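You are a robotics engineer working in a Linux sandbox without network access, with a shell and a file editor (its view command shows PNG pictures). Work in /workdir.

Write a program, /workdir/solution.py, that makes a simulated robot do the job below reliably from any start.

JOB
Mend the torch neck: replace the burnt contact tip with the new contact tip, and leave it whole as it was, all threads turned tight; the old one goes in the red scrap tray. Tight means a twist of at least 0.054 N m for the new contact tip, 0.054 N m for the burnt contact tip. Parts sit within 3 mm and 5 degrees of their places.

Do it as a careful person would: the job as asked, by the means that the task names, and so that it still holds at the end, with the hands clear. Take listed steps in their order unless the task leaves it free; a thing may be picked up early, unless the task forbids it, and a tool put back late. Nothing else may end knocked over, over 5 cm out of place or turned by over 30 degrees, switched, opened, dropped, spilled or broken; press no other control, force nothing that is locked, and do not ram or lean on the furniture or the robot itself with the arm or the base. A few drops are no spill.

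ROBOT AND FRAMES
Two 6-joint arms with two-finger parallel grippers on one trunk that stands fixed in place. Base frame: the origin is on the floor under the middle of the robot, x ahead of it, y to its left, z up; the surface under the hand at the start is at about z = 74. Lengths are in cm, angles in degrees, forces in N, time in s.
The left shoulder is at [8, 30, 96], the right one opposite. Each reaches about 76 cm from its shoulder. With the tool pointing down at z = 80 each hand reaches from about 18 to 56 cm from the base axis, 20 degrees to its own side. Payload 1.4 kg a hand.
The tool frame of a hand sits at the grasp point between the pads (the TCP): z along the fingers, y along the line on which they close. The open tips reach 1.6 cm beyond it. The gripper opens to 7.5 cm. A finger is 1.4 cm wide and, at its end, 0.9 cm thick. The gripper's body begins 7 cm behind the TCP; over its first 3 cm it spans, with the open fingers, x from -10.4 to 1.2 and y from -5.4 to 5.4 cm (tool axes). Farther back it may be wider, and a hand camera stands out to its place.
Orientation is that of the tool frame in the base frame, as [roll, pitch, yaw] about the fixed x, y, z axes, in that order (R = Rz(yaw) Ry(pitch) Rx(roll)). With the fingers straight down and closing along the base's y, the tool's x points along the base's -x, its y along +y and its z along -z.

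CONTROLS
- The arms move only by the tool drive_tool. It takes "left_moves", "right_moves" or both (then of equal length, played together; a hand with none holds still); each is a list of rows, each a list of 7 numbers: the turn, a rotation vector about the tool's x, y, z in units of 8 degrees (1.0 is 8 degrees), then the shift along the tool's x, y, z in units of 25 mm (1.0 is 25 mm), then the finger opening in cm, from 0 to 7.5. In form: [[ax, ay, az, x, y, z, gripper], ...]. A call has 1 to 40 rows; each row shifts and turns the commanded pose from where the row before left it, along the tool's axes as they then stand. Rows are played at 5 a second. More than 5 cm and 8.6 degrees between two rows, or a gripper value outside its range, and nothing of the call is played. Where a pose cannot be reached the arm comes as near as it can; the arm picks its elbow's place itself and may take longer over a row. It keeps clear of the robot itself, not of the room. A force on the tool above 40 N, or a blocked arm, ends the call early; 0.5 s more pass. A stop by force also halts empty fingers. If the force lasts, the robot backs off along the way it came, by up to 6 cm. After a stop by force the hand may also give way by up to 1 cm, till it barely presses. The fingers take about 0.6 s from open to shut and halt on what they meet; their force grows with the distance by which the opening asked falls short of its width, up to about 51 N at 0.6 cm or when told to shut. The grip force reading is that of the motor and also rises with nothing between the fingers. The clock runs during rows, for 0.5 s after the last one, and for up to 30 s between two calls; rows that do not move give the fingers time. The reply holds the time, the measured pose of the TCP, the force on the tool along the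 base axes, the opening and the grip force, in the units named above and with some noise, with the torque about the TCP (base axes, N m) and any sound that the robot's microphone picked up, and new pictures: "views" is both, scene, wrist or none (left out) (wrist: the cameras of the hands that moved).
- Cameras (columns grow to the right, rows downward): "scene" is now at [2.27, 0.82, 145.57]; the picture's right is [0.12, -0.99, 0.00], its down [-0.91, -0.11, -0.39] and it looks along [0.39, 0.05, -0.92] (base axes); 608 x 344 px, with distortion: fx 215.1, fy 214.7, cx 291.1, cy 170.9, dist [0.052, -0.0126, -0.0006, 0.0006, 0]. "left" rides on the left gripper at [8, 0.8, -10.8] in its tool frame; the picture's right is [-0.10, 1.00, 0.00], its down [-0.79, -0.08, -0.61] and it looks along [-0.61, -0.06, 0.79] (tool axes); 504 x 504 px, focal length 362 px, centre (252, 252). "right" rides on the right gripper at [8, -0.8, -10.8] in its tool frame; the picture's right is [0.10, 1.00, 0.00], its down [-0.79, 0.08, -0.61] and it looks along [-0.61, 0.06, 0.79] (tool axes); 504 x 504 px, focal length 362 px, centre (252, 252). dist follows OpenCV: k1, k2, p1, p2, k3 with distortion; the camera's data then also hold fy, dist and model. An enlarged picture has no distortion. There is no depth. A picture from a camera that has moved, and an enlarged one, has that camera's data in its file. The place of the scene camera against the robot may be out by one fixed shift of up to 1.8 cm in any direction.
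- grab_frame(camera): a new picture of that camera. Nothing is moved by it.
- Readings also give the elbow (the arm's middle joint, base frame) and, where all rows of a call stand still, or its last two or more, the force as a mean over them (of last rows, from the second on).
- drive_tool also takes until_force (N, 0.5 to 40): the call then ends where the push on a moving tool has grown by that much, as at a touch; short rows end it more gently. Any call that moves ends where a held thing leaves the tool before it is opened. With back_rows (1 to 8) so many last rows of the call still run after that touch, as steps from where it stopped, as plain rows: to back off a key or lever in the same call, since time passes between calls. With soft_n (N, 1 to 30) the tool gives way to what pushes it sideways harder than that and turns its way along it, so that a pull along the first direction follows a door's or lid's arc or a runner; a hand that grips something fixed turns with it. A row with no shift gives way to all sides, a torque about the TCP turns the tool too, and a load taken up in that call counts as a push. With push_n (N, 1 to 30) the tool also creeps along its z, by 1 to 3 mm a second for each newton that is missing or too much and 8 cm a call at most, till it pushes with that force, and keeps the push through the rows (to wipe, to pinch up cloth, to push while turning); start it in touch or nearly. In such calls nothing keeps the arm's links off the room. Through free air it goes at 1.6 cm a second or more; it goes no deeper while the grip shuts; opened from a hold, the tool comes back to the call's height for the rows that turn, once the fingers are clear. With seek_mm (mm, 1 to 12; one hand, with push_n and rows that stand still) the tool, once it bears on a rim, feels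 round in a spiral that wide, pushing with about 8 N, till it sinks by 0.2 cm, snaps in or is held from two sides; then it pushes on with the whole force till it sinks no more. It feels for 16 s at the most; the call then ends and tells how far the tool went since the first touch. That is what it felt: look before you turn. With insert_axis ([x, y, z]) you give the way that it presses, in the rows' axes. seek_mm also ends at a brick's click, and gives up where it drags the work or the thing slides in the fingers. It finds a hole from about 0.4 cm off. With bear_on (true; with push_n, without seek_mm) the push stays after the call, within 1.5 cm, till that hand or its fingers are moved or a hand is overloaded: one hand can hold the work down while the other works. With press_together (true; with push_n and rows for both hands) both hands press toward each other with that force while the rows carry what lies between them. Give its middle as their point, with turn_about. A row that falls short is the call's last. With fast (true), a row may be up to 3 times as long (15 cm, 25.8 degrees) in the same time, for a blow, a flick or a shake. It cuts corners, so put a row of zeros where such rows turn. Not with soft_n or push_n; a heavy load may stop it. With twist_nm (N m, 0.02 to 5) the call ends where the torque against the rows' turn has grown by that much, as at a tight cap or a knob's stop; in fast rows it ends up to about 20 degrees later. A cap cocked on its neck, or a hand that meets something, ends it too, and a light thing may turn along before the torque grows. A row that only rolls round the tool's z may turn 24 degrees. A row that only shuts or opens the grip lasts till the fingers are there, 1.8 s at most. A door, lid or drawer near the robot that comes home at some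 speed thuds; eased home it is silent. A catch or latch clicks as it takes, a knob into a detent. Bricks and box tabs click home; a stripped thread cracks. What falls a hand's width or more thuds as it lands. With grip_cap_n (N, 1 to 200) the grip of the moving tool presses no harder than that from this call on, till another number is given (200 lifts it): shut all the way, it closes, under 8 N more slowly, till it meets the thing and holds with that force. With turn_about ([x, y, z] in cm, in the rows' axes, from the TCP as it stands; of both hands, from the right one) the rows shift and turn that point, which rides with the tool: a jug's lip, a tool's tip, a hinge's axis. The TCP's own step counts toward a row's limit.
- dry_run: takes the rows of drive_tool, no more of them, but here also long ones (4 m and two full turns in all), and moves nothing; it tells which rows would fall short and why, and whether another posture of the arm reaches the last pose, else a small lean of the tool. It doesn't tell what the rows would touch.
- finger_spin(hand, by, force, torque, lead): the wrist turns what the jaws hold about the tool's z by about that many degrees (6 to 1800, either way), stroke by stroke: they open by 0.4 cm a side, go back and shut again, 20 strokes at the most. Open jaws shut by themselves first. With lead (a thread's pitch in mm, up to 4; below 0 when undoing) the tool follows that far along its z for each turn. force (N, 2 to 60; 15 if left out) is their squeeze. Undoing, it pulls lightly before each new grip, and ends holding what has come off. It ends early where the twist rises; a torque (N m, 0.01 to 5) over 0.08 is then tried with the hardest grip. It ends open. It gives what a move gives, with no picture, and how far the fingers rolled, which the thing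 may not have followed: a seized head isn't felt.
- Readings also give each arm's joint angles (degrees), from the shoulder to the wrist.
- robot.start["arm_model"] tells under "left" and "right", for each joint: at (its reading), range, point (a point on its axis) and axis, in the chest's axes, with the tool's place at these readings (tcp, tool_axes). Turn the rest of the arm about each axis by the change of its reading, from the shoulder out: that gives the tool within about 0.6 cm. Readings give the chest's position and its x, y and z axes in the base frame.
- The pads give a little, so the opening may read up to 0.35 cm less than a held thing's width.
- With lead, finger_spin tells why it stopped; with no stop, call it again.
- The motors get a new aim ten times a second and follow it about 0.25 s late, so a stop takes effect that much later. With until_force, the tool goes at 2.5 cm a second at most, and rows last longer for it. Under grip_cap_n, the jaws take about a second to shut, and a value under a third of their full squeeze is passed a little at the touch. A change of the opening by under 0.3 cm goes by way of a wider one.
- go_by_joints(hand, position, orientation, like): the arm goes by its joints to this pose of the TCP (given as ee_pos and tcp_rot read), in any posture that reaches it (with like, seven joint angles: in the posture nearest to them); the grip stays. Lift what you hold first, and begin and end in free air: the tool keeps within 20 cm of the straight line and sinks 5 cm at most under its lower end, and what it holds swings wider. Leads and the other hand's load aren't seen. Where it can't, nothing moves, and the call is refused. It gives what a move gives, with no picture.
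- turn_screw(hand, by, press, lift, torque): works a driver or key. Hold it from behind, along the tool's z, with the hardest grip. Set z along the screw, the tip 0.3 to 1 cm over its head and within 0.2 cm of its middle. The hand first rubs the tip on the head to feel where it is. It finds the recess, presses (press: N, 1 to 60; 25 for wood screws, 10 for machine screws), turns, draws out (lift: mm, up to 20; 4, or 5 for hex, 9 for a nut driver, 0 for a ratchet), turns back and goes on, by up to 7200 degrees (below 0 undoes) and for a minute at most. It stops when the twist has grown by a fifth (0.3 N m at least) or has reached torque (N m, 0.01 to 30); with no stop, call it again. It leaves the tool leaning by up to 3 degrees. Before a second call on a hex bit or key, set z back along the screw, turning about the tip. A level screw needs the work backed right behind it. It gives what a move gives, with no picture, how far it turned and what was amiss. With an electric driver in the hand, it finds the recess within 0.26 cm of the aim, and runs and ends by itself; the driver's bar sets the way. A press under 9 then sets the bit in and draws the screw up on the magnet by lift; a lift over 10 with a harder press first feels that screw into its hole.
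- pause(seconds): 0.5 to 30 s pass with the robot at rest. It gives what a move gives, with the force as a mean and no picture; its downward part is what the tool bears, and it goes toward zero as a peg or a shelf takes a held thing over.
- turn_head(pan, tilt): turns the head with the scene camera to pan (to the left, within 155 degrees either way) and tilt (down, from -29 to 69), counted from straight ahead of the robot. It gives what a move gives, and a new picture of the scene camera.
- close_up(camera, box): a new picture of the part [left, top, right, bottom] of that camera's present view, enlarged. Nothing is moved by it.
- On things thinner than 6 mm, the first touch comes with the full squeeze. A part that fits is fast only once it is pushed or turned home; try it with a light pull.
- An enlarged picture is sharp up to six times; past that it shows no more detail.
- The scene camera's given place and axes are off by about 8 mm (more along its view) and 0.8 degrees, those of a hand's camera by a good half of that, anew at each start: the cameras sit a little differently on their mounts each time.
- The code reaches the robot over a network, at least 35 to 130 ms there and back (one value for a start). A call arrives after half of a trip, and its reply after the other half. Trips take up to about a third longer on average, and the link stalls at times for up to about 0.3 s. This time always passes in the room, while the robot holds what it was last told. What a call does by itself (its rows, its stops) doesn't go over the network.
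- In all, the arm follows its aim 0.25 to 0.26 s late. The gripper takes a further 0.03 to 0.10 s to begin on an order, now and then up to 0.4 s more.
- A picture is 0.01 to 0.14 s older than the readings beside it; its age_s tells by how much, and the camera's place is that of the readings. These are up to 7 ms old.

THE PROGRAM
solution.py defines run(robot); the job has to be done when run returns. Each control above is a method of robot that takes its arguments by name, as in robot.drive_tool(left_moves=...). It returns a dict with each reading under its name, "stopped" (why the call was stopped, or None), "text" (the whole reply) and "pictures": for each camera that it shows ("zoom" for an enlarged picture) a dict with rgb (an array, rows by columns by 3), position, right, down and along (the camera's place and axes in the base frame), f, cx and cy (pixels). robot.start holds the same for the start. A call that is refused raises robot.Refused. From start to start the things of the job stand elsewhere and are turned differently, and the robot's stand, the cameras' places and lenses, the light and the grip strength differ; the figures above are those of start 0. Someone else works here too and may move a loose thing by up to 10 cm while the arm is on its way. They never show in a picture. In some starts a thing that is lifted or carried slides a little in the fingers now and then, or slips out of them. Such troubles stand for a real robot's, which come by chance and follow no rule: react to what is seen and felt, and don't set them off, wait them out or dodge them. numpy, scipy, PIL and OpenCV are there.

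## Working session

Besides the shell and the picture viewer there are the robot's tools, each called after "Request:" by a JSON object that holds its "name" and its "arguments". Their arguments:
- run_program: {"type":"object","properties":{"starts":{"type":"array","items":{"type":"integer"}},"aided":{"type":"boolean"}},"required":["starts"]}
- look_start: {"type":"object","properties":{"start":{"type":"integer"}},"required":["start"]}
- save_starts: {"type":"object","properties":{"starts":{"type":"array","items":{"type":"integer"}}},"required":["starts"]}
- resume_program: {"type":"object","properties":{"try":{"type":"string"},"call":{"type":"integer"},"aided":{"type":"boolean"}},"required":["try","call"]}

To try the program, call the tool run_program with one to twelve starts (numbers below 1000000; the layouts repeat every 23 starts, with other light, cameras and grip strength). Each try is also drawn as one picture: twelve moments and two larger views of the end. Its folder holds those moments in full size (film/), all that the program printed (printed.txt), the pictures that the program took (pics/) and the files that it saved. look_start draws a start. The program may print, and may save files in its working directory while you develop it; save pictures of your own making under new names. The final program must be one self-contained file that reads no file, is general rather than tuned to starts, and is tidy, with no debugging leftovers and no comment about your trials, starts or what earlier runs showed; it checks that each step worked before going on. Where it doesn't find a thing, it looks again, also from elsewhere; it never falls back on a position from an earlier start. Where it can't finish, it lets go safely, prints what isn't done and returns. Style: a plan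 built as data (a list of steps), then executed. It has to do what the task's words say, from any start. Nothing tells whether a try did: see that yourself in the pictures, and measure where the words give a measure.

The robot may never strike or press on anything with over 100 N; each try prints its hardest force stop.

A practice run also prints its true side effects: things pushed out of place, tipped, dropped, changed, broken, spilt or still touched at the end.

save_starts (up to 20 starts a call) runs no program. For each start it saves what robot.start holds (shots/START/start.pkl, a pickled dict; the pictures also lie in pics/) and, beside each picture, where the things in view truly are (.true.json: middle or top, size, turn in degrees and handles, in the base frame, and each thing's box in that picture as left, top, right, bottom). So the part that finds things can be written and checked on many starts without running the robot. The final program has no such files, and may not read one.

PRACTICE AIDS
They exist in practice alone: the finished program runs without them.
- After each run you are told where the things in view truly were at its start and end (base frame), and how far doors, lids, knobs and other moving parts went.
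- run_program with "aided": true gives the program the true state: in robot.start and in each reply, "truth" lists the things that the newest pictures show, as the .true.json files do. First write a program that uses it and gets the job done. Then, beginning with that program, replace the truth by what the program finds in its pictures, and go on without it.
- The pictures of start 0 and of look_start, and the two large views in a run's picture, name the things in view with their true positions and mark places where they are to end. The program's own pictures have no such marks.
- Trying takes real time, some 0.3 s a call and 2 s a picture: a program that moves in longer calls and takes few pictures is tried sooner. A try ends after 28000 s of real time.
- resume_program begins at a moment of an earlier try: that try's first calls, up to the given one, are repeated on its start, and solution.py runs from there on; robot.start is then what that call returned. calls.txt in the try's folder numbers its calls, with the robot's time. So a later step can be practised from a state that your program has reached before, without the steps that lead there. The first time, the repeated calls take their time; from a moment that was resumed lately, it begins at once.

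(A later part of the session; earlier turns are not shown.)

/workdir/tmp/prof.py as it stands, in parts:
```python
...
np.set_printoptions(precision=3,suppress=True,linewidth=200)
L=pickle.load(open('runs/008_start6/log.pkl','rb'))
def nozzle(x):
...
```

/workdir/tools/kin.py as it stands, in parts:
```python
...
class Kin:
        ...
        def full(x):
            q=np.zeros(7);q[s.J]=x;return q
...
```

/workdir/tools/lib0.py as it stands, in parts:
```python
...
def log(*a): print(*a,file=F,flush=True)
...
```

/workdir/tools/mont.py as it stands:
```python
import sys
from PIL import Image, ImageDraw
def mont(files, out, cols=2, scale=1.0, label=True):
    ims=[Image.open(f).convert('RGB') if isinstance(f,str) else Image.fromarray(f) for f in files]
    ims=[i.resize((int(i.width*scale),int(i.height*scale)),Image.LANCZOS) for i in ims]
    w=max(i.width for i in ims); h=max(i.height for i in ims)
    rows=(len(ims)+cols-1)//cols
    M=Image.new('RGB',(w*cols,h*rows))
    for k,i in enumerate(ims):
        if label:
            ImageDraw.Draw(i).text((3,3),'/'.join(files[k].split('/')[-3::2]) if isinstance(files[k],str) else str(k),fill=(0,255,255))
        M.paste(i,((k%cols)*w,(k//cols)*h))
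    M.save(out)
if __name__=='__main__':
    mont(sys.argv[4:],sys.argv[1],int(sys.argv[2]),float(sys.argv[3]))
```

View /workdir/tmp/m.png

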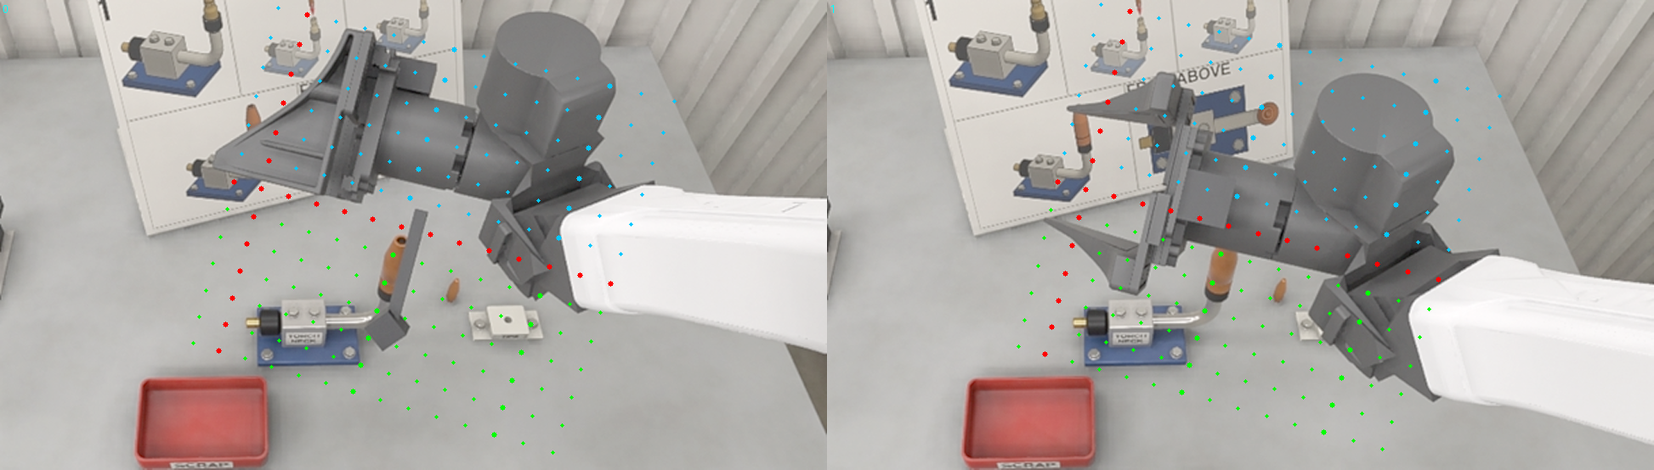

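```bash
cd /workdir
mkdir -p src; cat > src/a_base.py <<'E'
import itertools
import math

import cv2
import numpy as np
from scipy.ndimage import gaussian_filter1d
from scipy.optimize import least_squares
from scipy.spatial.transform import Rotation

UP = np.array([0.0, 0.0, 1.0])


class Trouble(Exception):
    """A step did not work out."""


# ---------------------------------------------------------------- geometry

def unit(v):
    return v / np.linalg.norm(v, axis=-1, keepdims=True)


def turn(vector):
    """Rotation matrix of a rotation vector in radians."""
    return cv2.Rodrigues(np.array(vector, float))[0]


def turn_vector(matrix):
    return Rotation.from_matrix(matrix).as_rotvec()


def pose(rotation, position):
    out = np.eye(4)
    out[:3, :3], out[:3, 3] = rotation, position
    return out


def apply(frame, points):
    return np.asarray(points) @ frame[:3, :3].T + frame[:3, 3]


def shifted(frame, shift):
    return pose(frame[:3, :3], frame[:3, 3] + shift)


def swung(frame, pivot, vector):
    """The frame turned about a point of the room."""
    rotation = turn(vector)
    return pose(rotation @ frame[:3, :3], pivot + rotation @ (frame[:3, 3] - pivot))


def blend(a, b, share):
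    rotation = a[:3, :3] @ turn(share * turn_vector(a[:3, :3].T @ b[:3, :3]))
    return pose(rotation, a[:3, 3] + share * (b[:3, 3] - a[:3, 3]))


def heading(yaw):
    return np.array([math.cos(math.radians(yaw)), math.sin(math.radians(yaw)), 0.0])


def tool_pose(point, yaw, lean, held=(0.0, 0.0, 0.0)):
    """Fingers down, leaning toward yaw, with the tool's point `held` at `point`."""
    rotation = turn(UP * math.radians(yaw)) @ turn([0, -math.radians(lean), 0]) @ np.diag([-1.0, 1.0, -1.0])
    return pose(rotation, np.asarray(point) - rotation @ held)


def angle(a, b):
    return math.degrees(math.acos(np.clip(unit(a) @ unit(b), -1, 1)))


def camera_pose(picture):
    axes = np.array([picture["right"], picture["down"], picture["along"]]).T
    return pose(Rotation.from_matrix(axes).as_matrix(), picture["position"])


def pixel(picture, points):
    """Array indices (column, row) of points given in the camera's frame."""
    flat = points[..., :2] / points[..., 2:]
    k = picture.get("dist", (0, 0))
    r2 = (flat ** 2).sum(-1, keepdims=True)
    flat = flat * (1 + k[0] * r2 + k[1] * r2 ** 2)
    return flat * [picture["f"], picture.get("fy", picture["f"])] + [picture["cx"] - 0.5, picture["cy"] - 0.5]


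def ray(picture, pixels):
    """Directions (z = 1) in the camera's frame of pixels of an undistorted picture."""
    flat = (np.asarray(pixels, float) + 0.5 - [picture["cx"], picture["cy"]]) / picture["f"]
    return np.concatenate([flat, np.ones_like(flat[..., :1])], -1)

E
cat > src/b_arm.py <<'E'

# ---------------------------------------------------------------- the arm

JOINTS = [0, 1, 3, 4, 5, 6]
FRICTION = np.array([0.4, 1.7, 0.95, 1.1, 1.05, 1.0])    # degrees by which a moving joint trails its aim
SCATTER = np.array([0.12, 0.3, 0.25, 0.2, 0.18, 0.18])   # degrees by which a short move misses
PLAY = np.array([0.17, 0, 0, 0, 0, 0])                   # degrees of backlash to either side
# Errors that are calibrated: joint zeros, sag, camera shift, camera turn.
ERROR_SIZE = np.array([2.0] * 6 + [1.5] * 3 + [0.45] * 3 + [0.5] * 3)


class Arm:
    """One arm: its kinematics, the calibration of its errors, and moves that make up for friction."""

    def __init__(self, robot, side):
        self.robot, self.side = robot, side
        model = robot.start["arm_model"][side]
        chest = np.array(robot.start["chest position"])
        self.zero = np.array(model["at"])[JOINTS]
        self.limits = np.array(model["range"])[JOINTS]
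        self.points = np.array(model["point"])[JOINTS] + chest
        self.axes = unit(np.array(model["axis"])[JOINTS])
        self.home = pose(Rotation.from_matrix(np.array(model["tool_axes"]).T).as_matrix(), model["tcp"] + chest)
        self.mount = np.linalg.inv(self.home) @ camera_pose(robot.start["pictures"][side])
        self.errors = np.zeros(len(ERROR_SIZE))
        self.lag = np.array([FRICTION, FRICTION])
        self.slack = np.zeros(6)
        self.q = self.zero.copy()
        self.aim = None
        self.grip = 7.5
        self.read(robot.start)

    # -- kinematics

    def chain(self, q):
        """Tool pose and Jacobian (per radian) for joint angles."""
        rotation, shift, axes, points = np.eye(3), np.zeros(3), np.empty((6, 3)), np.empty((6, 3))
        for j in range(6):
            axes[j], points[j] = rotation @ self.axes[j], rotation @ self.points[j] + shift
            step = turn(axes[j] * math.radians(q[j] - self.zero[j]))
            rotation, shift = step @ rotation, points[j] + step @ (shift - points[j])
        tool = pose(rotation, shift) @ self.home
        return tool, np.vstack([np.cross(axes, tool[:3, 3] - points).T, axes.T])

    def invert(self, tool, seed):
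        """Joint angles near the seed for a tool pose, or None."""
        q, weight = np.array(seed, float), np.array([1, 1, 1, 20, 20, 20.0])
        for _ in range(30):
            now, jacobian = self.chain(q)
            miss = np.r_[tool[:3, 3] - now[:3, 3], turn_vector(tool[:3, :3] @ now[:3, :3].T)] * weight
            if np.linalg.norm(miss) < 1e-3:
                return q
            jacobian = jacobian * weight[:, None]
            step = np.degrees(np.linalg.solve(jacobian.T @ jacobian + 0.05 * np.eye(6), jacobian.T @ miss))
            q += step * min(1, 20 / np.abs(step).max())
        return None

    def levers(self, q):
        """How much the hand's weight loads the three pitch joints."""
        tool, jacobian = self.chain(q)
        arm = tool[:3, :3] @ [-4.0, 0.0, -11.0]
        return -(jacobian[2] + np.cross(jacobian[3:].T, arm)[:, 2])[1:4] / 30

    def bias(self, q, slack, errors=None):
        """True joint angles less their readings."""
        errors = self.errors if errors is None else errors
        return errors[:6] + np.r_[0, errors[6:9] * self.levers(q), 0, 0] - slack

    def tool(self, q=None):
        """Where the tool truly is."""
        q = self.q if q is None else q
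        return self.chain(q + self.bias(q, self.slack))[0]

    def eye(self, errors=None):
        """The hand camera's true pose in the tool's frame."""
        errors = self.errors if errors is None else errors
        return pose(turn(np.radians(errors[12:15])) @ self.mount[:3, :3], self.mount[:3, 3] + errors[9:12])

    def camera(self):
        return self.tool() @ self.eye()

    def bearing(self, point):
        return math.degrees(math.atan2(point[1] - self.points[0][1], point[0] - self.points[0][0]))

    def seed(self, tool):
        """Joint angles from which the search for a pose converges."""
        bearing = self.bearing(tool[:3, 3])
        yaw = math.degrees(math.atan2(-tool[0, 1], tool[1, 1]))
        roll = (yaw - bearing + 180) % 360 - 180
        return np.array([bearing * self.axes[0][2], 25, 90, 55, 90, roll * self.axes[5][2]])

    def solve(self, tool, seed=None, margin=3.0):
        """Readings at which the tool truly has this pose, well inside the joints' ranges, or None."""
        true = self.invert(tool, self.seed(tool) if seed is None else seed)
        if true is None:
            return None
        q = true - self.bias(true, self.slack)
        q = true - self.bias(q, self.slack)
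        inside = (q > self.limits[:, 0] + margin).all() and (q < self.limits[:, 1] - margin).all()
        return q if inside and q[2] > 26 + 2 * margin else None

    # -- talking to the robot

    def read(self, reply):
        side = self.side
        rough = np.array(reply[side + "_joint angles"])[JOINTS]
        rotation = Rotation.from_euler("xyz", reply[side + "_tcp_rot"], degrees=True).as_matrix()
        fine = self.invert(pose(rotation, reply[side + "_ee_pos"]), rough)
        q = rough if fine is None or np.abs(fine - rough).max() > 1 else fine
        self.slack = np.clip(self.slack + q - self.q, -PLAY, PLAY)
        self.q, self.reply = q, reply
        self.opening = reply[side + "_opening"]
        self.force = np.array(reply[side + "_force"])
        self.moment = np.array(reply[side + "_moment"])

    def anchor(self):
        """Make the commanded pose a known one: the pose that the hand has now."""
        q = np.clip(self.q, self.limits[:, 0] + 1, self.limits[:, 1] - 1)
        tool = self.chain(q)[0]
        euler = Rotation.from_matrix(tool[:3, :3]).as_euler("xyz", degrees=True)
        self.read(self.robot.go_by_joints(hand=self.side, position=tool[:3, 3].tolist(), orientation=euler.tolist()))
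        self.aim = q

    def send(self, aims, grip=None, **options):
        """Play joint aims as rows. Returns why the robot stopped early, or None."""
        if self.aim is None:
            self.anchor()
        grips = np.broadcast_to(self.grip if grip is None else grip, len(aims))
        rows, last = [], self.aim
        for aim, opening in zip(aims, grips):
            aim = np.clip(aim, self.limits[:, 0] + 0.5, self.limits[:, 1] - 0.5)
            for count in itertools.count(1):
                tools = [self.chain(last + (aim - last) * k / count)[0] for k in range(count + 1)]
                steps = [np.linalg.inv(a) @ b for a, b in zip(tools, tools[1:])]
                part = np.array([np.r_[np.degrees(turn_vector(s[:3, :3])) / 8, s[:3, 3] / 2.5, opening] for s in steps])
                if np.linalg.norm(part[:, :3], axis=1).max() < 1.05 and np.linalg.norm(part[:, 3:6], axis=1).max() < 1.9:
                    break
            rows += part.tolist()
            last = aim
        self.aim, self.grip = last, float(grips[-1])
        for first in range(0, len(rows), 40):
            reply = self.robot.drive_tool(**{self.side + "_moves": rows[first:first + 40]}, **options)
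            self.read(reply)
            if reply["stopped"] or "out of reach" in reply["text"]:
                self.aim = None
                return reply["stopped"] or "out of reach"
        return None

    # -- moves

    def led(self, path):
        """Aims that make the joints follow a path of joint angles in spite of their friction."""
        aims, last, way = [], self.q, np.zeros(6)
        for q in path:
            way = np.clip(way + (q - last) / 0.06, -1, 1)
            aims.append(q + way * np.where(way > 0, self.lag[0], self.lag[1]))
            last = q
        return aims

    def follow(self, path, grip=None, **options):
        """Run along a path of joint angles and come to rest at its end."""
        aims = self.led(path)
        return self.send(aims + [aims[-1]] * 2 + [path[-1]], grip, **options)

    def line(self, target, step=1.0, start=None, seed=None):
        """Joint angles along the straight way to a true tool pose, or None."""
        start = self.tool() if start is None else start
        q = self.q if seed is None else seed
        far = np.linalg.norm(target[:3, 3] - start[:3, 3])
        swing = np.degrees(np.linalg.norm(turn_vector(start[:3, :3].T @ target[:3, :3])))
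        count, path = max(1, math.ceil(far / step), math.ceil(swing / 4)), []
        for k in range(1, count + 1):
            q = self.solve(blend(start, target, k / count), q, margin=0.5)
            if q is None:
                return None
            path.append(q)
        return path

    def sweep(self, q, start=None):
        """Joint angles on the direct way between two postures."""
        start = self.q if start is None else start
        far = np.linalg.norm(self.chain(q)[0][:3, 3] - self.chain(start)[0][:3, 3])
        count = max(1, math.ceil(np.abs((q - start) / [4, 4, 5, 5, 5, 7]).max()), math.ceil(far / 2))
        return [start + (q - start) * k / count for k in range(1, count + 1)]

    def slide(self, target, step=1.0, grip=None):
        path = self.line(target, step)
        if path is None:
            raise Trouble("a place is out of the %s arm's reach" % self.side)
        return self.follow(path, grip)

    def miss(self, target, point, tolerance):
        """How far a point of the tool and the tool's attitude are from a target, in units of
        the tolerance (tool x, tool y, height, tilt, yaw), and how the joints change that."""
        now, jacobian = self.chain(self.q + self.bias(self.q, self.slack))
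        across = unit(now[:3, 1] * [1, 1, 0])
        scale = np.zeros((6, 6))
        scale[:3, :3] = np.array([np.cross(UP, across), across, UP]) / np.array(tolerance[:3])[:, None]
        scale[3:, 3:] = np.diag(1 / np.radians([tolerance[3], tolerance[3], tolerance[4]]))
        jacobian[:3] += np.cross(jacobian[3:].T, now[:3, :3] @ point).T
        miss = np.r_[apply(target, point) - apply(now, point), turn_vector(target[:3, :3] @ now[:3, :3].T)]
        return scale @ miss, scale @ jacobian * math.pi / 180

    def nudge(self, miss, jacobian):
        """Move those joints that are likely to leave the least miss, and learn their friction."""
        best, step = np.inf, np.zeros(6)
        for count in range(1, 7):
            for chosen in map(list, itertools.combinations(range(6), count)):
                part = jacobian[:, chosen]
                change = np.linalg.solve(part.T @ part + 0.01 * np.eye(count), part.T @ miss)
                scatter = np.maximum(SCATTER[chosen], 1.6 * SCATTER[chosen] - np.abs(change))
                cost = ((miss - part @ change) ** 2).sum() + ((part * scatter) ** 2).sum()
                if cost < best:
                    best, step = cost, np.zeros(6)
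                    step[chosen] = change
        way = np.sign(step)
        before, goal = self.q, self.q + step + np.abs(way) * (way * PLAY - self.slack)
        aim = goal + way * np.where(way > 0, self.lag[0], self.lag[1])
        self.send([aim] * 3 + [goal])
        for j in np.flatnonzero(way):
            row = int(way[j] < 0)
            trailed = (aim[j] - self.q[j]) * way[j]
            moved = (self.q[j] - before[j]) * way[j] > 0.08
            lag = self.lag[row, j] + (0.4 * (trailed - self.lag[row, j]) if moved else 0.12)
            self.lag[row, j] = np.clip(lag, 0.4 * FRICTION[j], 1.8 * FRICTION[j])

    def settle(self, target, point=(0.0, 0.0, 0.0), tolerance=(0.1, 0.1, 0.15, 1.0, 4.0), tries=10):
        """Nudge the joints till the tool is within the tolerance of a target."""
        for _ in range(tries):
            miss, jacobian = self.miss(target, point, tolerance)
            if np.abs(miss).max() < 1:
                return True
            self.nudge(miss, jacobian)
        return np.abs(self.miss(target, point, tolerance)[0]).max() < 1

    def fingers(self, opening, rows=5, **options):
        """Set the opening with the arm at rest."""
        if self.aim is None:
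            self.anchor()
        return self.send([self.aim] * rows, opening, **options)

    # -- pictures

    def snap(self):
        return self.robot.grab_frame(camera=self.side)["pictures"][self.side]

    def zoom(self, pixels, border=12):
        """An enlarged picture that takes in these pixels of the hand camera's view."""
        size = self.robot.start["pictures"][self.side]["rgb"].shape[0]
        low, high = pixels.min(0), pixels.max(0)
        half = int(np.clip((high - low).max() / 2 + border, size / 12, size / 2))
        x, y = np.clip((low + high) / 2, half, size - half).astype(int).tolist()
        return self.robot.close_up(camera=self.side, box=[x - half, y - half, x + half, y + half])["pictures"]["zoom"]

E
cat > src/c_fit.py <<'E'

# ---------------------------------------------------------------- seeing turned parts

class Shape:
    """A turned part as (radius, height) outlines: its solid, and the edges and colour that show."""

    def __init__(self, solid, sides, rings, painted, middle):
        self.solid, self.sides, self.rings = np.array(solid), sides, rings
        self.painted, self.middle = np.array(painted), middle

    def edges(self, origin, axis):
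        """Points, tangents and outward marks of the edges that a camera at (0, 0, 0) sees."""
        height = -origin @ axis
        toward = -origin - height * axis
        distance = np.linalg.norm(toward)
        frame = np.array([toward / distance, np.cross(axis, toward / distance), axis])
        points, tangents = [], []
        for (r0, h0), (r1, h1), count in self.sides:
            slope = (r1 - r0) / (h1 - h0)
            cos = np.clip((r0 + slope * (height - h0)) / distance, -1, 1)
            share = (np.arange(count) + 0.5) / count
            for sin in np.sqrt(1 - cos ** 2) * np.array([1, -1]):
                radius = r0 + (r1 - r0) * share
                points.append(np.c_[radius * cos, radius * sin, h0 + (h1 - h0) * share])
                tangents.append(np.tile([slope * cos, slope * sin, 1], (count, 1)))
        for radius, level, count in self.rings:
            phase = (np.arange(count) + 0.5) * 2 * np.pi / count
            points.append(np.c_[radius * np.cos(phase), radius * np.sin(phase), np.full(count, level)])
            tangents.append(np.c_[-np.sin(phase), np.cos(phase), np.zeros(count)])
        points, tangents = np.vstack(points), np.vstack(tangents)
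        along = np.r_[np.arange(0.02, 0.6, 0.04), np.arange(0.6, 8, 0.15)]
        rays = points[:, None] + unit([distance, 0, height] - points)[:, None] * along[:, None]
        wall = np.interp(rays[..., 2], self.solid[:, 1], self.solid[:, 0], left=-1, right=-1)
        seen = ~(np.hypot(rays[..., 0], rays[..., 1]) < wall - 0.006).any(1)
        return origin + points @ frame, tangents @ frame, seen

    def hull(self, origin, axis, outline=None):
        """Circles of points round the part."""
        outline = self.solid if outline is None else outline
        x = unit(np.cross(axis, [0.3, 0.2, 0.9] if abs(axis[2]) < 0.8 else [1.0, 0, 0]))
        phase = np.linspace(0, 2 * np.pi, 24, endpoint=False)[:, None]
        circle = np.cos(phase) * x + np.sin(phase) * np.cross(axis, x)
        return origin + outline[:, 1, None, None] * axis + outline[:, 0, None, None] * circle

    def mask(self, picture, origin, axis, size, offset=(0, 0), outline=None):
        mask = np.zeros(size, np.uint8)
        circles = (pixel(picture, self.hull(origin, axis, self.painted if outline is None else outline)) + offset) * 16
        for a, b in zip(circles, circles[1:]):
            cv2.fillConvexPoly(mask, cv2.convexHull(np.vstack([a, b]).astype(np.int32)), 1, shift=4)
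        return mask


NOZZLE = Shape(solid=[(1.236, -1.572), (1.24, 0), (1.24, 4.383), (0.694, 6.9)],
               sides=[((1.236, -1.45), (1.236, -0.1), 8), ((1.24, 0.1), (1.24, 4.383), 28), ((1.24, 4.383), (0.694, 6.9), 18)],
               rings=[(0.694, 6.9, 40), (0.465, 6.9, 40), (1.24, 0, 40), (1.236, -1.572, 40), (1.24, 1.515, 40)],
               painted=[(1.24, 0), (1.24, 4.383), (0.694, 6.9)], middle=3.5)
TIP = Shape(solid=[(0.38, 0), (0.38, 0.799), (0.6, 0.8), (0.6, 2.7), (0.25, 4.15), (0.2, 4.2)],
            sides=[((0.6, 0.9), (0.6, 2.7), 20), ((0.6, 2.7), (0.25, 4.15), 16)],
            rings=[(0.6, 0.8, 48), (0.06, 4.2, 12), (0.25, 4.15, 24)],
            painted=[(0.38, 0), (0.38, 0.799), (0.6, 0.8), (0.6, 2.7), (0.25, 4.2)], middle=2.4)


def balanced(picture):
    """The picture's colours with the cast taken out; most of what is seen is grey."""
    rgb = picture["rgb"].astype(np.float32)
    return rgb / picture.get("cast", 1.0)


def colour_cast(rgb):
    sample = rgb[::3, ::3].reshape(-1, 3).astype(np.float32)
    sample = sample[(sample.mean(1) > 50) & (sample.max(1) < 245)]
    return np.median(sample / sample.mean(1, keepdims=True), 0).astype(np.float32)


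def ramp(x, low, high):
    return np.clip((x - low) / (high - low), 0, 1)


def warm(picture, low, high, strength=0.3):
    """How surely each pixel has a warm hue between low and high (0 is red, 1 is yellow)."""
    red, green, blue = cv2.split(cv2.GaussianBlur(balanced(picture), (0, 0), 0.7))
    hue = (green - blue) / np.maximum(red - blue, 1)
    return ramp((red - blue) / (red + 12), strength - 0.1, strength + 0.1) * ramp(hue, low - 0.05, low + 0.05) * ramp(-hue, -high - 0.05, -high + 0.05)


def copper(picture):
    return warm(picture, 0.15, 0.56)


def match(shape, picture, colour, origin, axis, reach):
    """Shift a part's expected outline onto the colour in the picture. Returns its origin and a score."""
    best, pad = (origin, -1.0), 160
    padded = cv2.copyMakeBorder(colour.astype(np.float32), pad, pad, pad, pad, cv2.BORDER_CONSTANT)
    centre = origin + shape.middle * axis
    for scale in (1.0, 0.93, 1.07):
        place = centre * scale - shape.middle * axis
        outline = pixel(picture, shape.hull(place, axis, shape.painted)).reshape(-1, 2)
        rim = max(2, int(0.2 * shape.painted[:, 0].max() * 2 * picture["f"] / centre[2]))
        corner = np.floor(outline.min(0)).astype(int) - rim - 1
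        size = np.ceil(outline.max(0)).astype(int) + rim + 1 - corner
        if centre[2] < 3 or (size >= np.array(padded.shape[::-1])).any():
            continue
        inside = shape.mask(picture, place, axis, size[::-1], -corner)
        around = cv2.dilate(inside, cv2.getStructuringElement(cv2.MORPH_ELLIPSE, (2 * rim + 1,) * 2)) - inside
        score = cv2.matchTemplate(padded, (inside / inside.sum() - 0.8 * around / around.sum()).astype(np.float32), cv2.TM_CCORR)
        rows, columns = np.indices(score.shape)
        shift = np.stack([columns, rows], -1) - pad - corner
        away = np.linalg.norm(shift, axis=-1) / (reach * picture["f"] / centre[2])
        at = np.unravel_index(np.argmax(np.where(away < 1, score - 0.1 * away ** 2, -9)), score.shape)
        if away[at] < 1 and score[at] > best[1]:
            found = ray(picture, pixel(picture, centre) + shift[at]) * centre[2] * scale
            best = (found - shape.middle * axis, float(score[at]))
    return best


def nearest_edges(image, pixels, normals, reach):
    """Offset along each normal of the likeliest edge, and its strength."""
    along = np.arange(-reach - 3, reach + 3.01, 0.5)
    profile = 0
    for side in (-1.5, 0, 1.5):
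        at = (pixels[:, None] + normals[:, None] * along[:, None] + side * (normals[:, None, ::-1] * [1, -1])).astype(np.float32)
        profile = profile + cv2.remap(image, at[..., 0], at[..., 1], cv2.INTER_LINEAR, borderMode=cv2.BORDER_REPLICATE) / 3
    slope = 2 * np.linalg.norm(gaussian_filter1d(profile, max(1.6, reach / 3), axis=1, order=1), axis=2)
    peak = (slope >= np.roll(slope, 1, 1)) & (slope > np.roll(slope, -1, 1)) & (np.abs(along) <= reach)
    score = np.where(peak, np.sqrt(slope) * np.exp(-0.75 * (along / reach) ** 2), 0)
    rows, at = np.arange(len(pixels)), np.clip(score.argmax(1), 1, len(along) - 2)
    before, top, after = slope[rows, at - 1], slope[rows, at], slope[rows, at + 1]
    offset = along[at] + 0.5 * np.clip(0.5 * (before - after) / np.minimum(before - 2 * top + after, -1e-6), -1, 1)
    return offset, np.where(score.max(1) > 0, top, 0)


class Sighting:
    """A part's pose in a camera's frame, and the share of its edges that were found there."""

    def __init__(self, origin, axis, quality):
        self.origin, self.axis, self.quality = origin, axis, quality

    def moved(self, frame):
        return Sighting(apply(frame, self.origin), frame[:3, :3] @ self.axis, self.quality)

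    def at(self, height):
        return self.origin + height * self.axis


def fit_edges(shape, picture, image, origin, axis, expected, doubt, hidden, reaches):
    """Pull a part's edges onto those of the picture; `doubt` (degrees) ties its axis to the expected one."""
    size = np.array(image.shape[1::-1])
    quality = 0.0
    for reach in reaches:
        points, tangents, seen = shape.edges(origin, axis)
        pixels = pixel(picture, points)
        seen &= (pixels > 4).all(1) & (pixels < size - 5).all(1) & ~hidden(points)
        if seen.sum() < 20:
            return Sighting(origin, axis, 0.0)
        points, tangents, pixels = points[seen], tangents[seen], pixels[seen]
        normals = unit(pixel(picture, points + 1e-3 * tangents) - pixels)[:, ::-1] * [-1, 1]
        offset, strength = nearest_edges(image, pixels, normals, reach)
        trust = np.minimum(1, strength / 5) * (strength > 1.2)
        centre = origin + shape.middle * axis
        push = np.c_[normals, -(normals * points[:, :2]).sum(1) / points[:, 2]] * picture["f"] / points[:, 2:]
        first = unit(np.cross(axis, centre))
        swings = np.array([first, np.cross(axis, first)])
        jacobian = np.c_[push, np.cross(points - centre, push) @ swings.T]
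        noise = max(0.45, reach / 5)
        tie = np.diag([0.05, 0.05, 0.05, 0, 0]) + np.diag([0, 0, 0, 1, 1]) * (3 * noise / math.radians(doubt)) ** 2
        wanted = np.r_[0, 0, 0, swings @ np.cross(axis, expected)]
        step = np.zeros(5)
        for spread in (3, 2, 1, 1, 1):
            weight = trust / (1 + ((offset - jacobian @ step) / (noise * spread)) ** 2)
            step = np.linalg.solve(jacobian.T @ (jacobian * weight[:, None]) + tie, jacobian.T @ (weight * offset) + tie @ wanted)
        axis = turn(step[3:] @ swings) @ axis
        origin = centre + step[:3] - shape.middle * axis
        quality = float(np.mean((strength > 1.2) * np.exp(-0.5 * ((offset - jacobian @ step) / 0.8) ** 2)))
    return Sighting(origin, axis, quality)


def fit(shape, picture, origin, axis, doubt, hidden):
    """The best of several edge fits that start round a guess."""
    red, green, blue = cv2.split(picture["rgb"].astype(np.float32))
    image = np.dstack([(red + green + blue) * 0.233, red - blue, (red + blue) / 2 - green])
    centre = origin + shape.middle * axis
    first = unit(np.cross(axis, centre))
    fits = []
    for scale, tilt, reach in [(1, 0, 5), (1, 0, 18), (1, 1, 10), (1, -1, 10), (0.96, 0, 10), (1.04, 0, 10)]:
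        guess = turn(first * math.radians(tilt * min(doubt, 5))) @ axis
        reaches = [r for r in (18, 14, 10, 10, 7, 7, 5, 5, 3, 3, 2.5, 2.5) if r <= reach]
        fits.append(fit_edges(shape, picture, image, centre * scale - shape.middle * guess, guess, axis, doubt, hidden, reaches))
    return max(fits, key=lambda found: found.quality)

E
cat > tmp/t1.py <<'E'
import pickle,sys,time
exec(''.join(open(f'src/{n}.py').read() for n in('a_base','b_arm','c_fit')))
sys.path.insert(0,'tools');from mont import mont
np.set_printoptions(precision=2,suppress=True,linewidth=200)
L=pickle.load(open('runs/008_start6/log.pkl','rb'))
def draw(shape,p,s):
    im=p['rgb'].copy();P,T,v=shape.edges(s.origin,s.axis)
    for u in pixel(p,P[v]): cv2.circle(im,tuple(np.round(u).astype(int).tolist()),0,(0,255,0),-1)
    return im
ims=[]
for tag,sh,O in(('nozzle',NOZZLE,[44.9,-13,84.4]),('tip',TIP,[49.4,-21.4,74])):
  for e in L:
    if e['tag']=='pic '+tag:
        p=e['pic'];C=camera_pose(p);g=Sighting(np.array(O),UP,0).moved(np.linalg.inv(C));t=time.time()
        o,sc=match(sh,p,copper(p),g.origin,g.axis,4);s=fit(sh,p,o,g.axis,8,lambda P:np.zeros(len(P),bool));w=s.moved(C)
        print(round(sc,2),round(s.quality,2),w.at(sh.middle)-O-UP*sh.middle,np.degrees(w.axis[:2]),round(time.time()-t,2))
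        if tag=='tip':ims.append(cv2.resize(draw(sh,p,s)[60:470,150:350],None,fx=1.7,fy=1.7,interpolation=cv2.INTER_CUBIC))
mont(ims[:4],'tmp/m.png',4,1)
E
python3 tmp/t1.py
```

```text
0.87 0.96 [0.83 1.12 0.61] [-1.59 -3.51] 0.98
0.88 0.91 [0.66 0.78 1.16] [-1.48 -3.75] 0.87
0.92 0.87 [-0.03  0.39  1.85] [-1.91 -3.97] 0.77
0.97 0.88 [-0.07  0.13  1.78] [-1.35 -2.95] 0.72
0.87 0.81 [0.13 0.56 1.26] [-1.63 -4.51] 0.8
0.89 0.93 [0.66 0.84 1.13] [-1.23 -3.72] 0.89
0.77 0.3 [ 0.99 -0.23  0.97] [-1.96  1.17] 0.79
0.72 0.91 [0.84 0.44 0.37] [-2.38 -2.98] 0.78
0.81 0.95 [0.96 0.74 0.23] [-1.98 -3.26] 0.76
0.86 0.94 [0.75 0.86 0.34] [-1.78 -3.  ] 0.89
0.83 0.88 [0.33 1.13 0.19] [-1.36 -2.69] 0.87
0.77 0.92 [-0.07  1.23  0.15] [-1.16 -2.79] 0.7
0.77 0.93 [-0.23  0.98  0.27] [-1.71 -2.39] 0.73
0.79 0.93 [-0.01  0.91  0.22] [-1.34 -2.46] 0.65
0.82 0.92 [0.35 0.94 0.18] [-1.47 -2.89] 0.67
0.89 0.94 [0.87 0.78 0.92] [-1.56 -3.64] 0.64
0.91 0.79 [1.27 0.45 0.21] [-2.35 -2.82] 0.55
0.87 0.8 [1.12 0.08 0.95] [ 0.13 -2.95] 0.55
0.86 0.88 [1.15 0.11 0.47] [-1.75 -3.47] 0.67
0.87 0.83 [ 1.14 -0.34  0.07] [-2.43 -2.95] 0.68
0.9 0.79 [1.31 0.38 0.28] [-2.39 -2.74] 0.69
```

View /workdir/tmp/m.png

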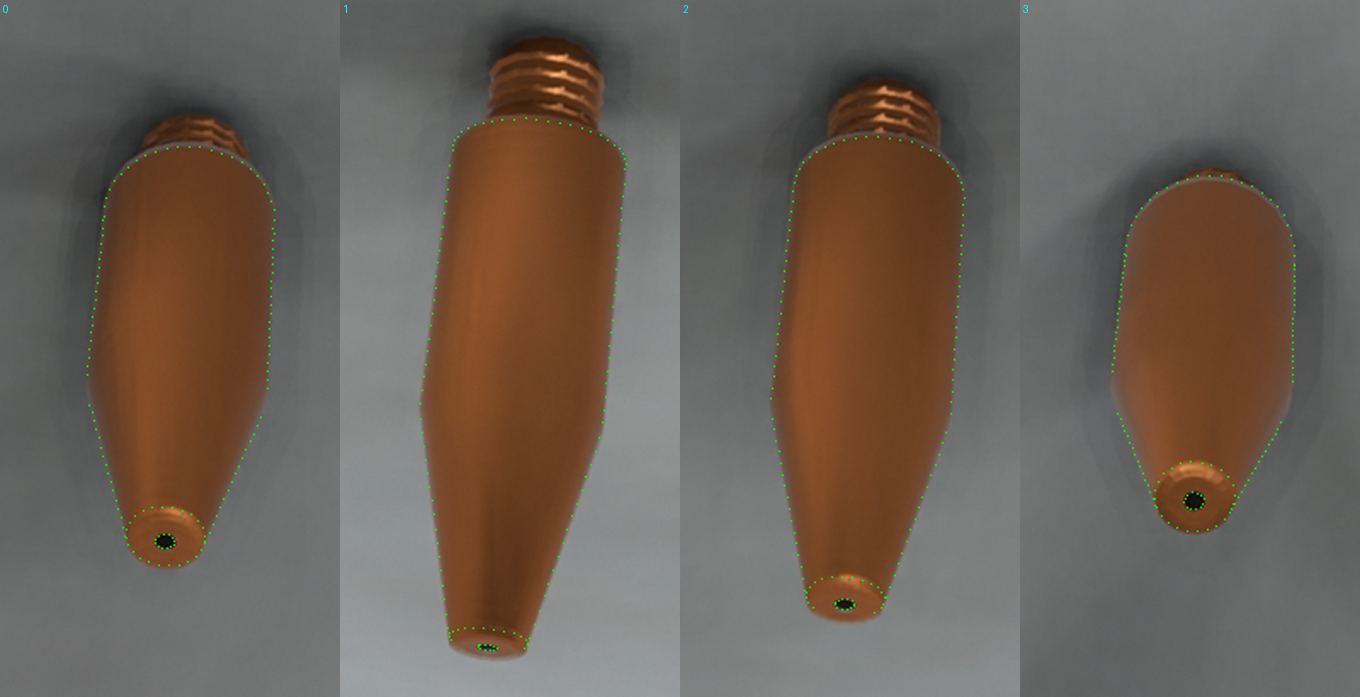

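```bash
cd /workdir; cat > src/d_eye.py <<'E'

# ---------------------------------------------------------------- the hand camera

FINGERTIP = np.array([0.0, 0.1, 1.6])    # in the tool's frame, y counted outward from the pad


def behind_fingers(arm):
    """A test of which points, in the hand camera's frame, the gripper hides."""
    eye = arm.eye()

    def hidden(points):
        share = np.linspace(0.01, 0.7, 70)[:, None]
        x, y, z = np.moveaxis(apply(eye, points[:, None] * (1 - share)), -1, 0)
        back, out = 1.7 - z, np.abs(y) - arm.opening / 2
        finger = (back > 0) & (out > 0.04) & (out < 0.5 + 0.3 * back) & (x < 0.4 + 0.03 * back) & (x > -0.4 - 1.1 * back)
        body = (z < -5.8) & (x < 1.3) & (np.abs(y) < 5.5)
        return (finger | body).any(1)
    return hidden


def sight(arm, shape, guess, reach, doubt, colour=copper):
    """Find a part within `reach` cm of a guess (both in the hand camera's frame); None if it is not there."""
    view = arm.robot.start["pictures"][arm.side]
    origin = guess.origin
    if reach > 0.8:
        picture = arm.snap()
        arm.cast = picture["cast"] = colour_cast(picture["rgb"])
        origin, score = match(shape, picture, colour(picture), origin, guess.axis, reach)
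        if score < 0.3:
            return None
    picture = arm.zoom(pixel(view, shape.hull(origin, guess.axis)).reshape(-1, 2))
    picture["cast"] = arm.cast
    origin, score = match(shape, picture, colour(picture), origin, guess.axis, 0.8)
    found = fit(shape, picture, origin, guess.axis, doubt, behind_fingers(arm))
    note("sight", arm=arm, picture=picture, found=found, shape=shape, guess=guess, score=score)
    return found if found.quality > 0.5 and score > 0.2 else None


def sight_in_room(arm, shape, guess, reach, doubt, colour=copper):
    found = sight(arm, shape, guess.moved(np.linalg.inv(arm.camera())), reach, doubt, colour)
    return found and found.moved(arm.camera())


def fingertip_pixels(arm):
    """Rays (camera frame) to the ends of the two fingers, or None for one that is not clearly seen."""
    view, rays = arm.robot.start["pictures"][arm.side], []
    to_camera = np.linalg.inv(arm.eye())
    for sign in (-1, 1):
        end = apply(to_camera, FINGERTIP * [1, sign, 1] + [0, sign * arm.opening / 2, 0])
        picture = arm.zoom(pixel(view, end)[None])
        grey = cv2.GaussianBlur(picture["rgb"].astype(np.float32).max(2), (0, 0), 1.0)
        across = unit(pixel(picture, end + 0.1 * to_camera[:3, 1]) - pixel(picture, end))
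        outward = np.array([across[1], -across[0]])
        level = (np.percentile(grey[-20:], 8) + np.median(grey[:200])) / 2
        count, labels, stats, _ = cv2.connectedComponentsWithStats((grey < level).astype(np.uint8))
        low = [k for k in range(1, count) if labels[-1].tolist().count(k) > 20]
        if not low:
            rays.append(None)
            continue
        spots = np.argwhere(labels == max(low, key=lambda k: stats[k, 4]))[:, ::-1]
        height, scale = spots @ outward, picture["f"] / end[2]
        top = np.sort(height)[-3]
        cap = spots[height > top - 0.12 * scale]
        widths = [np.ptp(spots[np.abs(height - top + d * scale) < 1] @ across) / scale for d in (0.1, 0.4, 0.7)]
        rays.append(ray(picture, (cap @ across).mean() * across + top * outward))
        note("finger", arm=arm, picture=picture, ray=rays[-1], sign=sign, widths=widths)
    return rays


def calibrate(arm, sightings, fingertips, neck):
    """Fit the arm's errors to views of the upright neck and of its own fingertips. Returns the neck's place."""
    def misses(x):
        errors, foot = x[:-2], np.r_[x[-2:], neck[2]]
        eye, out = arm.eye(errors), [errors / ERROR_SIZE, (foot - neck)[:2] / 1.5]
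        for q, slack, seen, height in sightings:
            found = seen.moved(arm.chain(q + arm.bias(q, slack, errors))[0] @ eye)
            out += [(found.at(height) - foot - height * UP) / 0.08, np.degrees(found.axis[:2]) / 0.3]
        for end, direction in fingertips:
            end = apply(np.linalg.inv(eye), end)
            out.append((end[:2] - direction[:2] * end[2]) / 0.015)
        return np.concatenate(out)
    result = least_squares(misses, np.r_[arm.errors, neck[:2]], loss="soft_l1", f_scale=2.0, max_nfev=30)
    arm.errors = result.x[:-2]
    note("calibrate", errors=result.x, rest=result.fun[len(result.x):])
    return np.r_[result.x[-2:], neck[2]]

E
cat > src/dbg.py <<'E'

import pickle, atexit
np.set_printoptions(precision=2, suppress=True, linewidth=180)
LOG = []
LOGF = open("log.txt", "w")
def log(*a):
    print(*a, file=LOGF, flush=True)
def dump():
    pickle.dump(LOG, open("log.pkl", "wb"))
def note(kind, **k):
    arm = k.pop("arm", None)
    if arm is not None:
        k.update(side=arm.side, q=arm.q.copy(), slack=arm.slack.copy(), errors=arm.errors.copy(), opening=arm.opening, camera=arm.camera(), eye=arm.eye(), t=arm.reply["t"])
    for n in list(k):
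        if isinstance(k[n], Sighting): k[n] = (k[n].origin, k[n].axis, k[n].quality)
        if isinstance(k[n], Shape): k[n] = [a for a, b in globals().items() if b is k[n]][0]
    if "picture" in k:
        k["picture"] = dict(k["picture"]); k["picture"]["rgb"] = cv2.imencode(".png", k["picture"]["rgb"])[1]
    k["kind"] = kind; k["call"] = CALLS[0]; LOG.append(k)
    if kind == "sight":
        f = Sighting(*k["found"]); w = f.moved(k["camera"]); h = f.moved(k["eye"])
        log(f"#{CALLS[0]} t{k['t']:.0f} sight {k['shape']} q{f.quality:.2f} s{k['score']:.2f} room", w.origin, np.degrees(w.axis[:2]).round(1), "tool", h.origin, np.degrees(h.axis[:2]).round(1))
    elif kind == "calibrate":
        log("calibrate", k["errors"], "rms %.2f" % np.sqrt(np.mean(k["rest"] ** 2)))
    elif kind == "finger":
        log("finger", k["opening"], k["ray"], np.array(k["widths"]))
    else:
        log(f"#{CALLS[0]}", kind, *[f"{a}={b}" for a, b in k.items() if a not in ("kind", "call", "picture", "q", "slack", "errors", "camera", "eye", "side")])
CALLS = [0]
class Spy:
    def __init__(s, robot):
        s._r = robot; s.start = robot.start; s.Refused = robot.Refused
    def __getattr__(s, name):
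        f = getattr(s._r, name)
        def g(**k):
            r = f(**k); CALLS[0] += 1
            if name not in ("close_up", "grab_frame"):
                odd = [l for l in r["text"].split("\n") if not l.startswith(("t:", "left_", "right_", "chest", "head", "right joints", "left joints"))]
                LOG.append(dict(kind="call", call=CALLS[0], name=name, args=k, reply={a: b for a, b in r.items() if a not in ("pictures", "text")}))
                if odd or r["stopped"]: log(f"#{CALLS[0]} !!", name, r["stopped"], odd)
            return r
        return g
def state(arm, tag=""):
    T = arm.tool()
    log(f"#{CALLS[0]} t{arm.reply['t']:.0f} {tag}", T[:3, 3], "lag", (arm.q - arm.aim).round(1) if arm.aim is not None else None, "f", arm.force, "m", arm.moment, "o", arm.opening, arm.reply[arm.side + "_grasp_force"])
def truth(r, name):
    for t in r.get("truth", []):
        if t["name"] == name and "centre" in t: return np.array(t["centre"])

E
cat > tmp/e6.py <<'E'
def prep(robot):
    N=truth(robot.start,'gas nozzle');N[2]=84.4
    arm=Arm(robot,'right' if N[1]<0 else 'left');az=arm.bearing(N)
    arm.slide(shifted(arm.tool(),[-3,0,8]),2)
    for g in (2.5,7.5):
        arm.fingers(g,6);rays=fingertip_pixels(arm)
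    tips=[(FINGERTIP*[1,s,1]+[0,s*arm.opening/2,0],r) for s,r in zip((-1,1),rays)]
    S=[]
    for d,lean,back,z in((0,15,4,96),(-55,15,3,95),(-25,25,4,94),(55,15,3,95),(25,8,3,95),(0,15,3,94)):
        q=arm.solve(tool_pose(np.r_[N[:2],z]-back*heading(az+d),az+d,lean))
        if q is None: log('unreachable',d);continue
        arm.follow(arm.sweep(q));state(arm)
        s=sight(arm,NOZZLE,Sighting(N,UP,0).moved(np.linalg.inv(arm.camera())),4,8)
        if s: S.append((arm.q,arm.slack,s,3.5));N=calibrate(arm,S,[],N)
    return arm,N,az,S
def main(robot):
    arm,N,az,S=prep(robot)
    held=np.array([-0.1,0,1.2])
    G=tool_pose(N+2.4*UP,az,15,held)
    arm.slide(shifted(G,3*UP));state(arm)
    s=sight_in_room(arm,NOZZLE,Sighting(N,UP,0),0.8,3);N=s.at(3.5)-3.5*UP
    G=tool_pose(N+2.4*UP,az,15,held)
    arm.slide(G,0.6);log('miss',arm.miss(G,held,(.1,.1,.1,1,1))[0])
    for i in range(5):
        arm.nudge(*arm.miss(G,held,(0.1,0.1,0.15,1,4)));log('miss',arm.miss(G,held,(.1,.1,.1,1,1))[0])
    s=sight_in_room(arm,NOZZLE,Sighting(N,UP,0),0.8,3)
    arm.fingers(0,8);state(arm,'shut')
    s=sight_in_room(arm,NOZZLE,Sighting(N,UP,0),0.8,3)
    G=arm.tool();q=arm.q
    for i in range(1,13):
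        path=arm.line(shifted(G,0.4*i*UP),0.2,shifted(G,0.4*(i-1)*UP),q);q=path[-1]
        arm.send([q+np.sign(q-arm.solve(G,q))*FRICTION*[0,1,1,1,0,0] for q in path]);state(arm,f'pull {0.4*i:.1f}')
        if arm.tool()[2,3]>G[2,3]+1.5:break
    s=sight(arm,NOZZLE,s.moved(np.linalg.inv(G@arm.eye())),2,5)
    if s is None: return
    for h in (3,4.5,6,7.5):
        arm.slide(shifted(G,h*UP),0.5);state(arm,f'up {h}')
    s=sight(arm,NOZZLE,s,2,5)
    h=s.moved(arm.eye())
    spot=N+[-8,-6,0];spot[2]=74
    arm.slide(shifted(G,8*UP+(spot-N)*[1,1,0]),1.5)
    P=tool_pose(spot,az,15,h.origin)
    arm.slide(shifted(P,1.0*UP),1.2);arm.settle(shifted(P,UP));state(arm)
    arm.slide(shifted(P,-0.3*UP),0.25);state(arm,'down')
    s=sight(arm,NOZZLE,s,0.8,5)
    arm.fingers(7.5,6);state(arm,'open')
    s=sight(arm,NOZZLE,s,0.8,5)
    arm.slide(shifted(P,19*UP),1.5)
    for d,lean,back,z in((0,15,3,94),(0,52,6,87.5),(20,40,5,89),(0,30,5,91),(-50,15,2,93),(50,15,2,93),(0,15,0,91)):
        q=arm.solve(tool_pose(np.r_[N[:2],z]-back*heading(az+d),az+d,lean))
        if q is None: log('unreachable',d);continue
        arm.follow(arm.sweep(q));state(arm)
        p=arm.zoom(pixel(robot.start['pictures'][arm.side],apply(np.linalg.inv(arm.camera()),NOZZLE.hull(N,UP).reshape(-1,3))),3)
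        note('view',arm=arm,picture=p,neck=N)
def run(robot):
    try: main(Spy(robot))
    finally: dump()
E
cat > tools/build.sh <<'E'
#!/bin/bash
# build.sh file... : dev build with debug hooks
cd /workdir; cat src/a_base.py src/dbg.py src/b_arm.py src/c_fit.py src/d_eye.py "$@" > solution.py; python3 -m py_compile solution.py
E
chmod +x tools/build.sh; tools/build.sh tmp/e6.py
```

```text
(no output)
```

Request:
{"name": "run_program", "arguments": {"starts": [6], "aided": true}}

```text
start 6: the program ran to its end; ended at 109 s after 75 calls; force stops 0; side effects: none; picture: runs/011_start6/film.png
truly, at the start (base frame, cm): new contact tip middle [49.4, -21.4, 76.1], turned 2.0 degrees; gas nozzle middle [44.9, -13.0, 87.9], turned -90.0 degrees; red scrap tray top [34.4, 6.0, 74.4], turned 90.0 degrees; yellow plug middle [37.0, 40.5, 74.7], turned 0.0 degrees; blue plug middle [44.8, 40.1, 74.7], turned 0.0 degrees; red plug middle [40.9, 42.7, 74.7], turned 0.0 degrees; black plug middle [33.1, 42.1, 74.7], turned 0.0 degrees; green plug middle [29.2, 39.7, 74.7], turned 0.0 degrees; red scrap tray middle [34.4, 6.0, 75.4], turned -90.0 degrees; leaflet middle [74.3, -3.8, 87.3], turned -74.0 degrees
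truly, at the end (base frame, cm): new contact tip middle [49.4, -21.4, 76.1], turned 2.0 degrees; gas nozzle middle [36.6, -19.2, 77.4], turned -90.0 degrees; burnt contact tip middle [44.9, -13.0, 88.9], turned -90.0 degrees; red scrap tray top [34.4, 6.0, 74.4], turned 90.0 degrees; yellow plug middle [37.0, 40.5, 74.7], turned 0.0 degrees; blue plug middle [44.8, 40.1, 74.7], turned 0.0 degrees; red plug middle [40.9, 42.7, 74.7], turned 0.0 degrees; black plug middle [33.1, 42.1, 74.7], turned 0.0 degrees; green plug middle [29.2, 39.7, 74.7], turned 0.0 degrees; red scrap tray middle [34.4, 6.0, 75.4], turned -90.0 degrees; leaflet middle [74.3, -3.8, 87.3], turned -74.0 degrees
```

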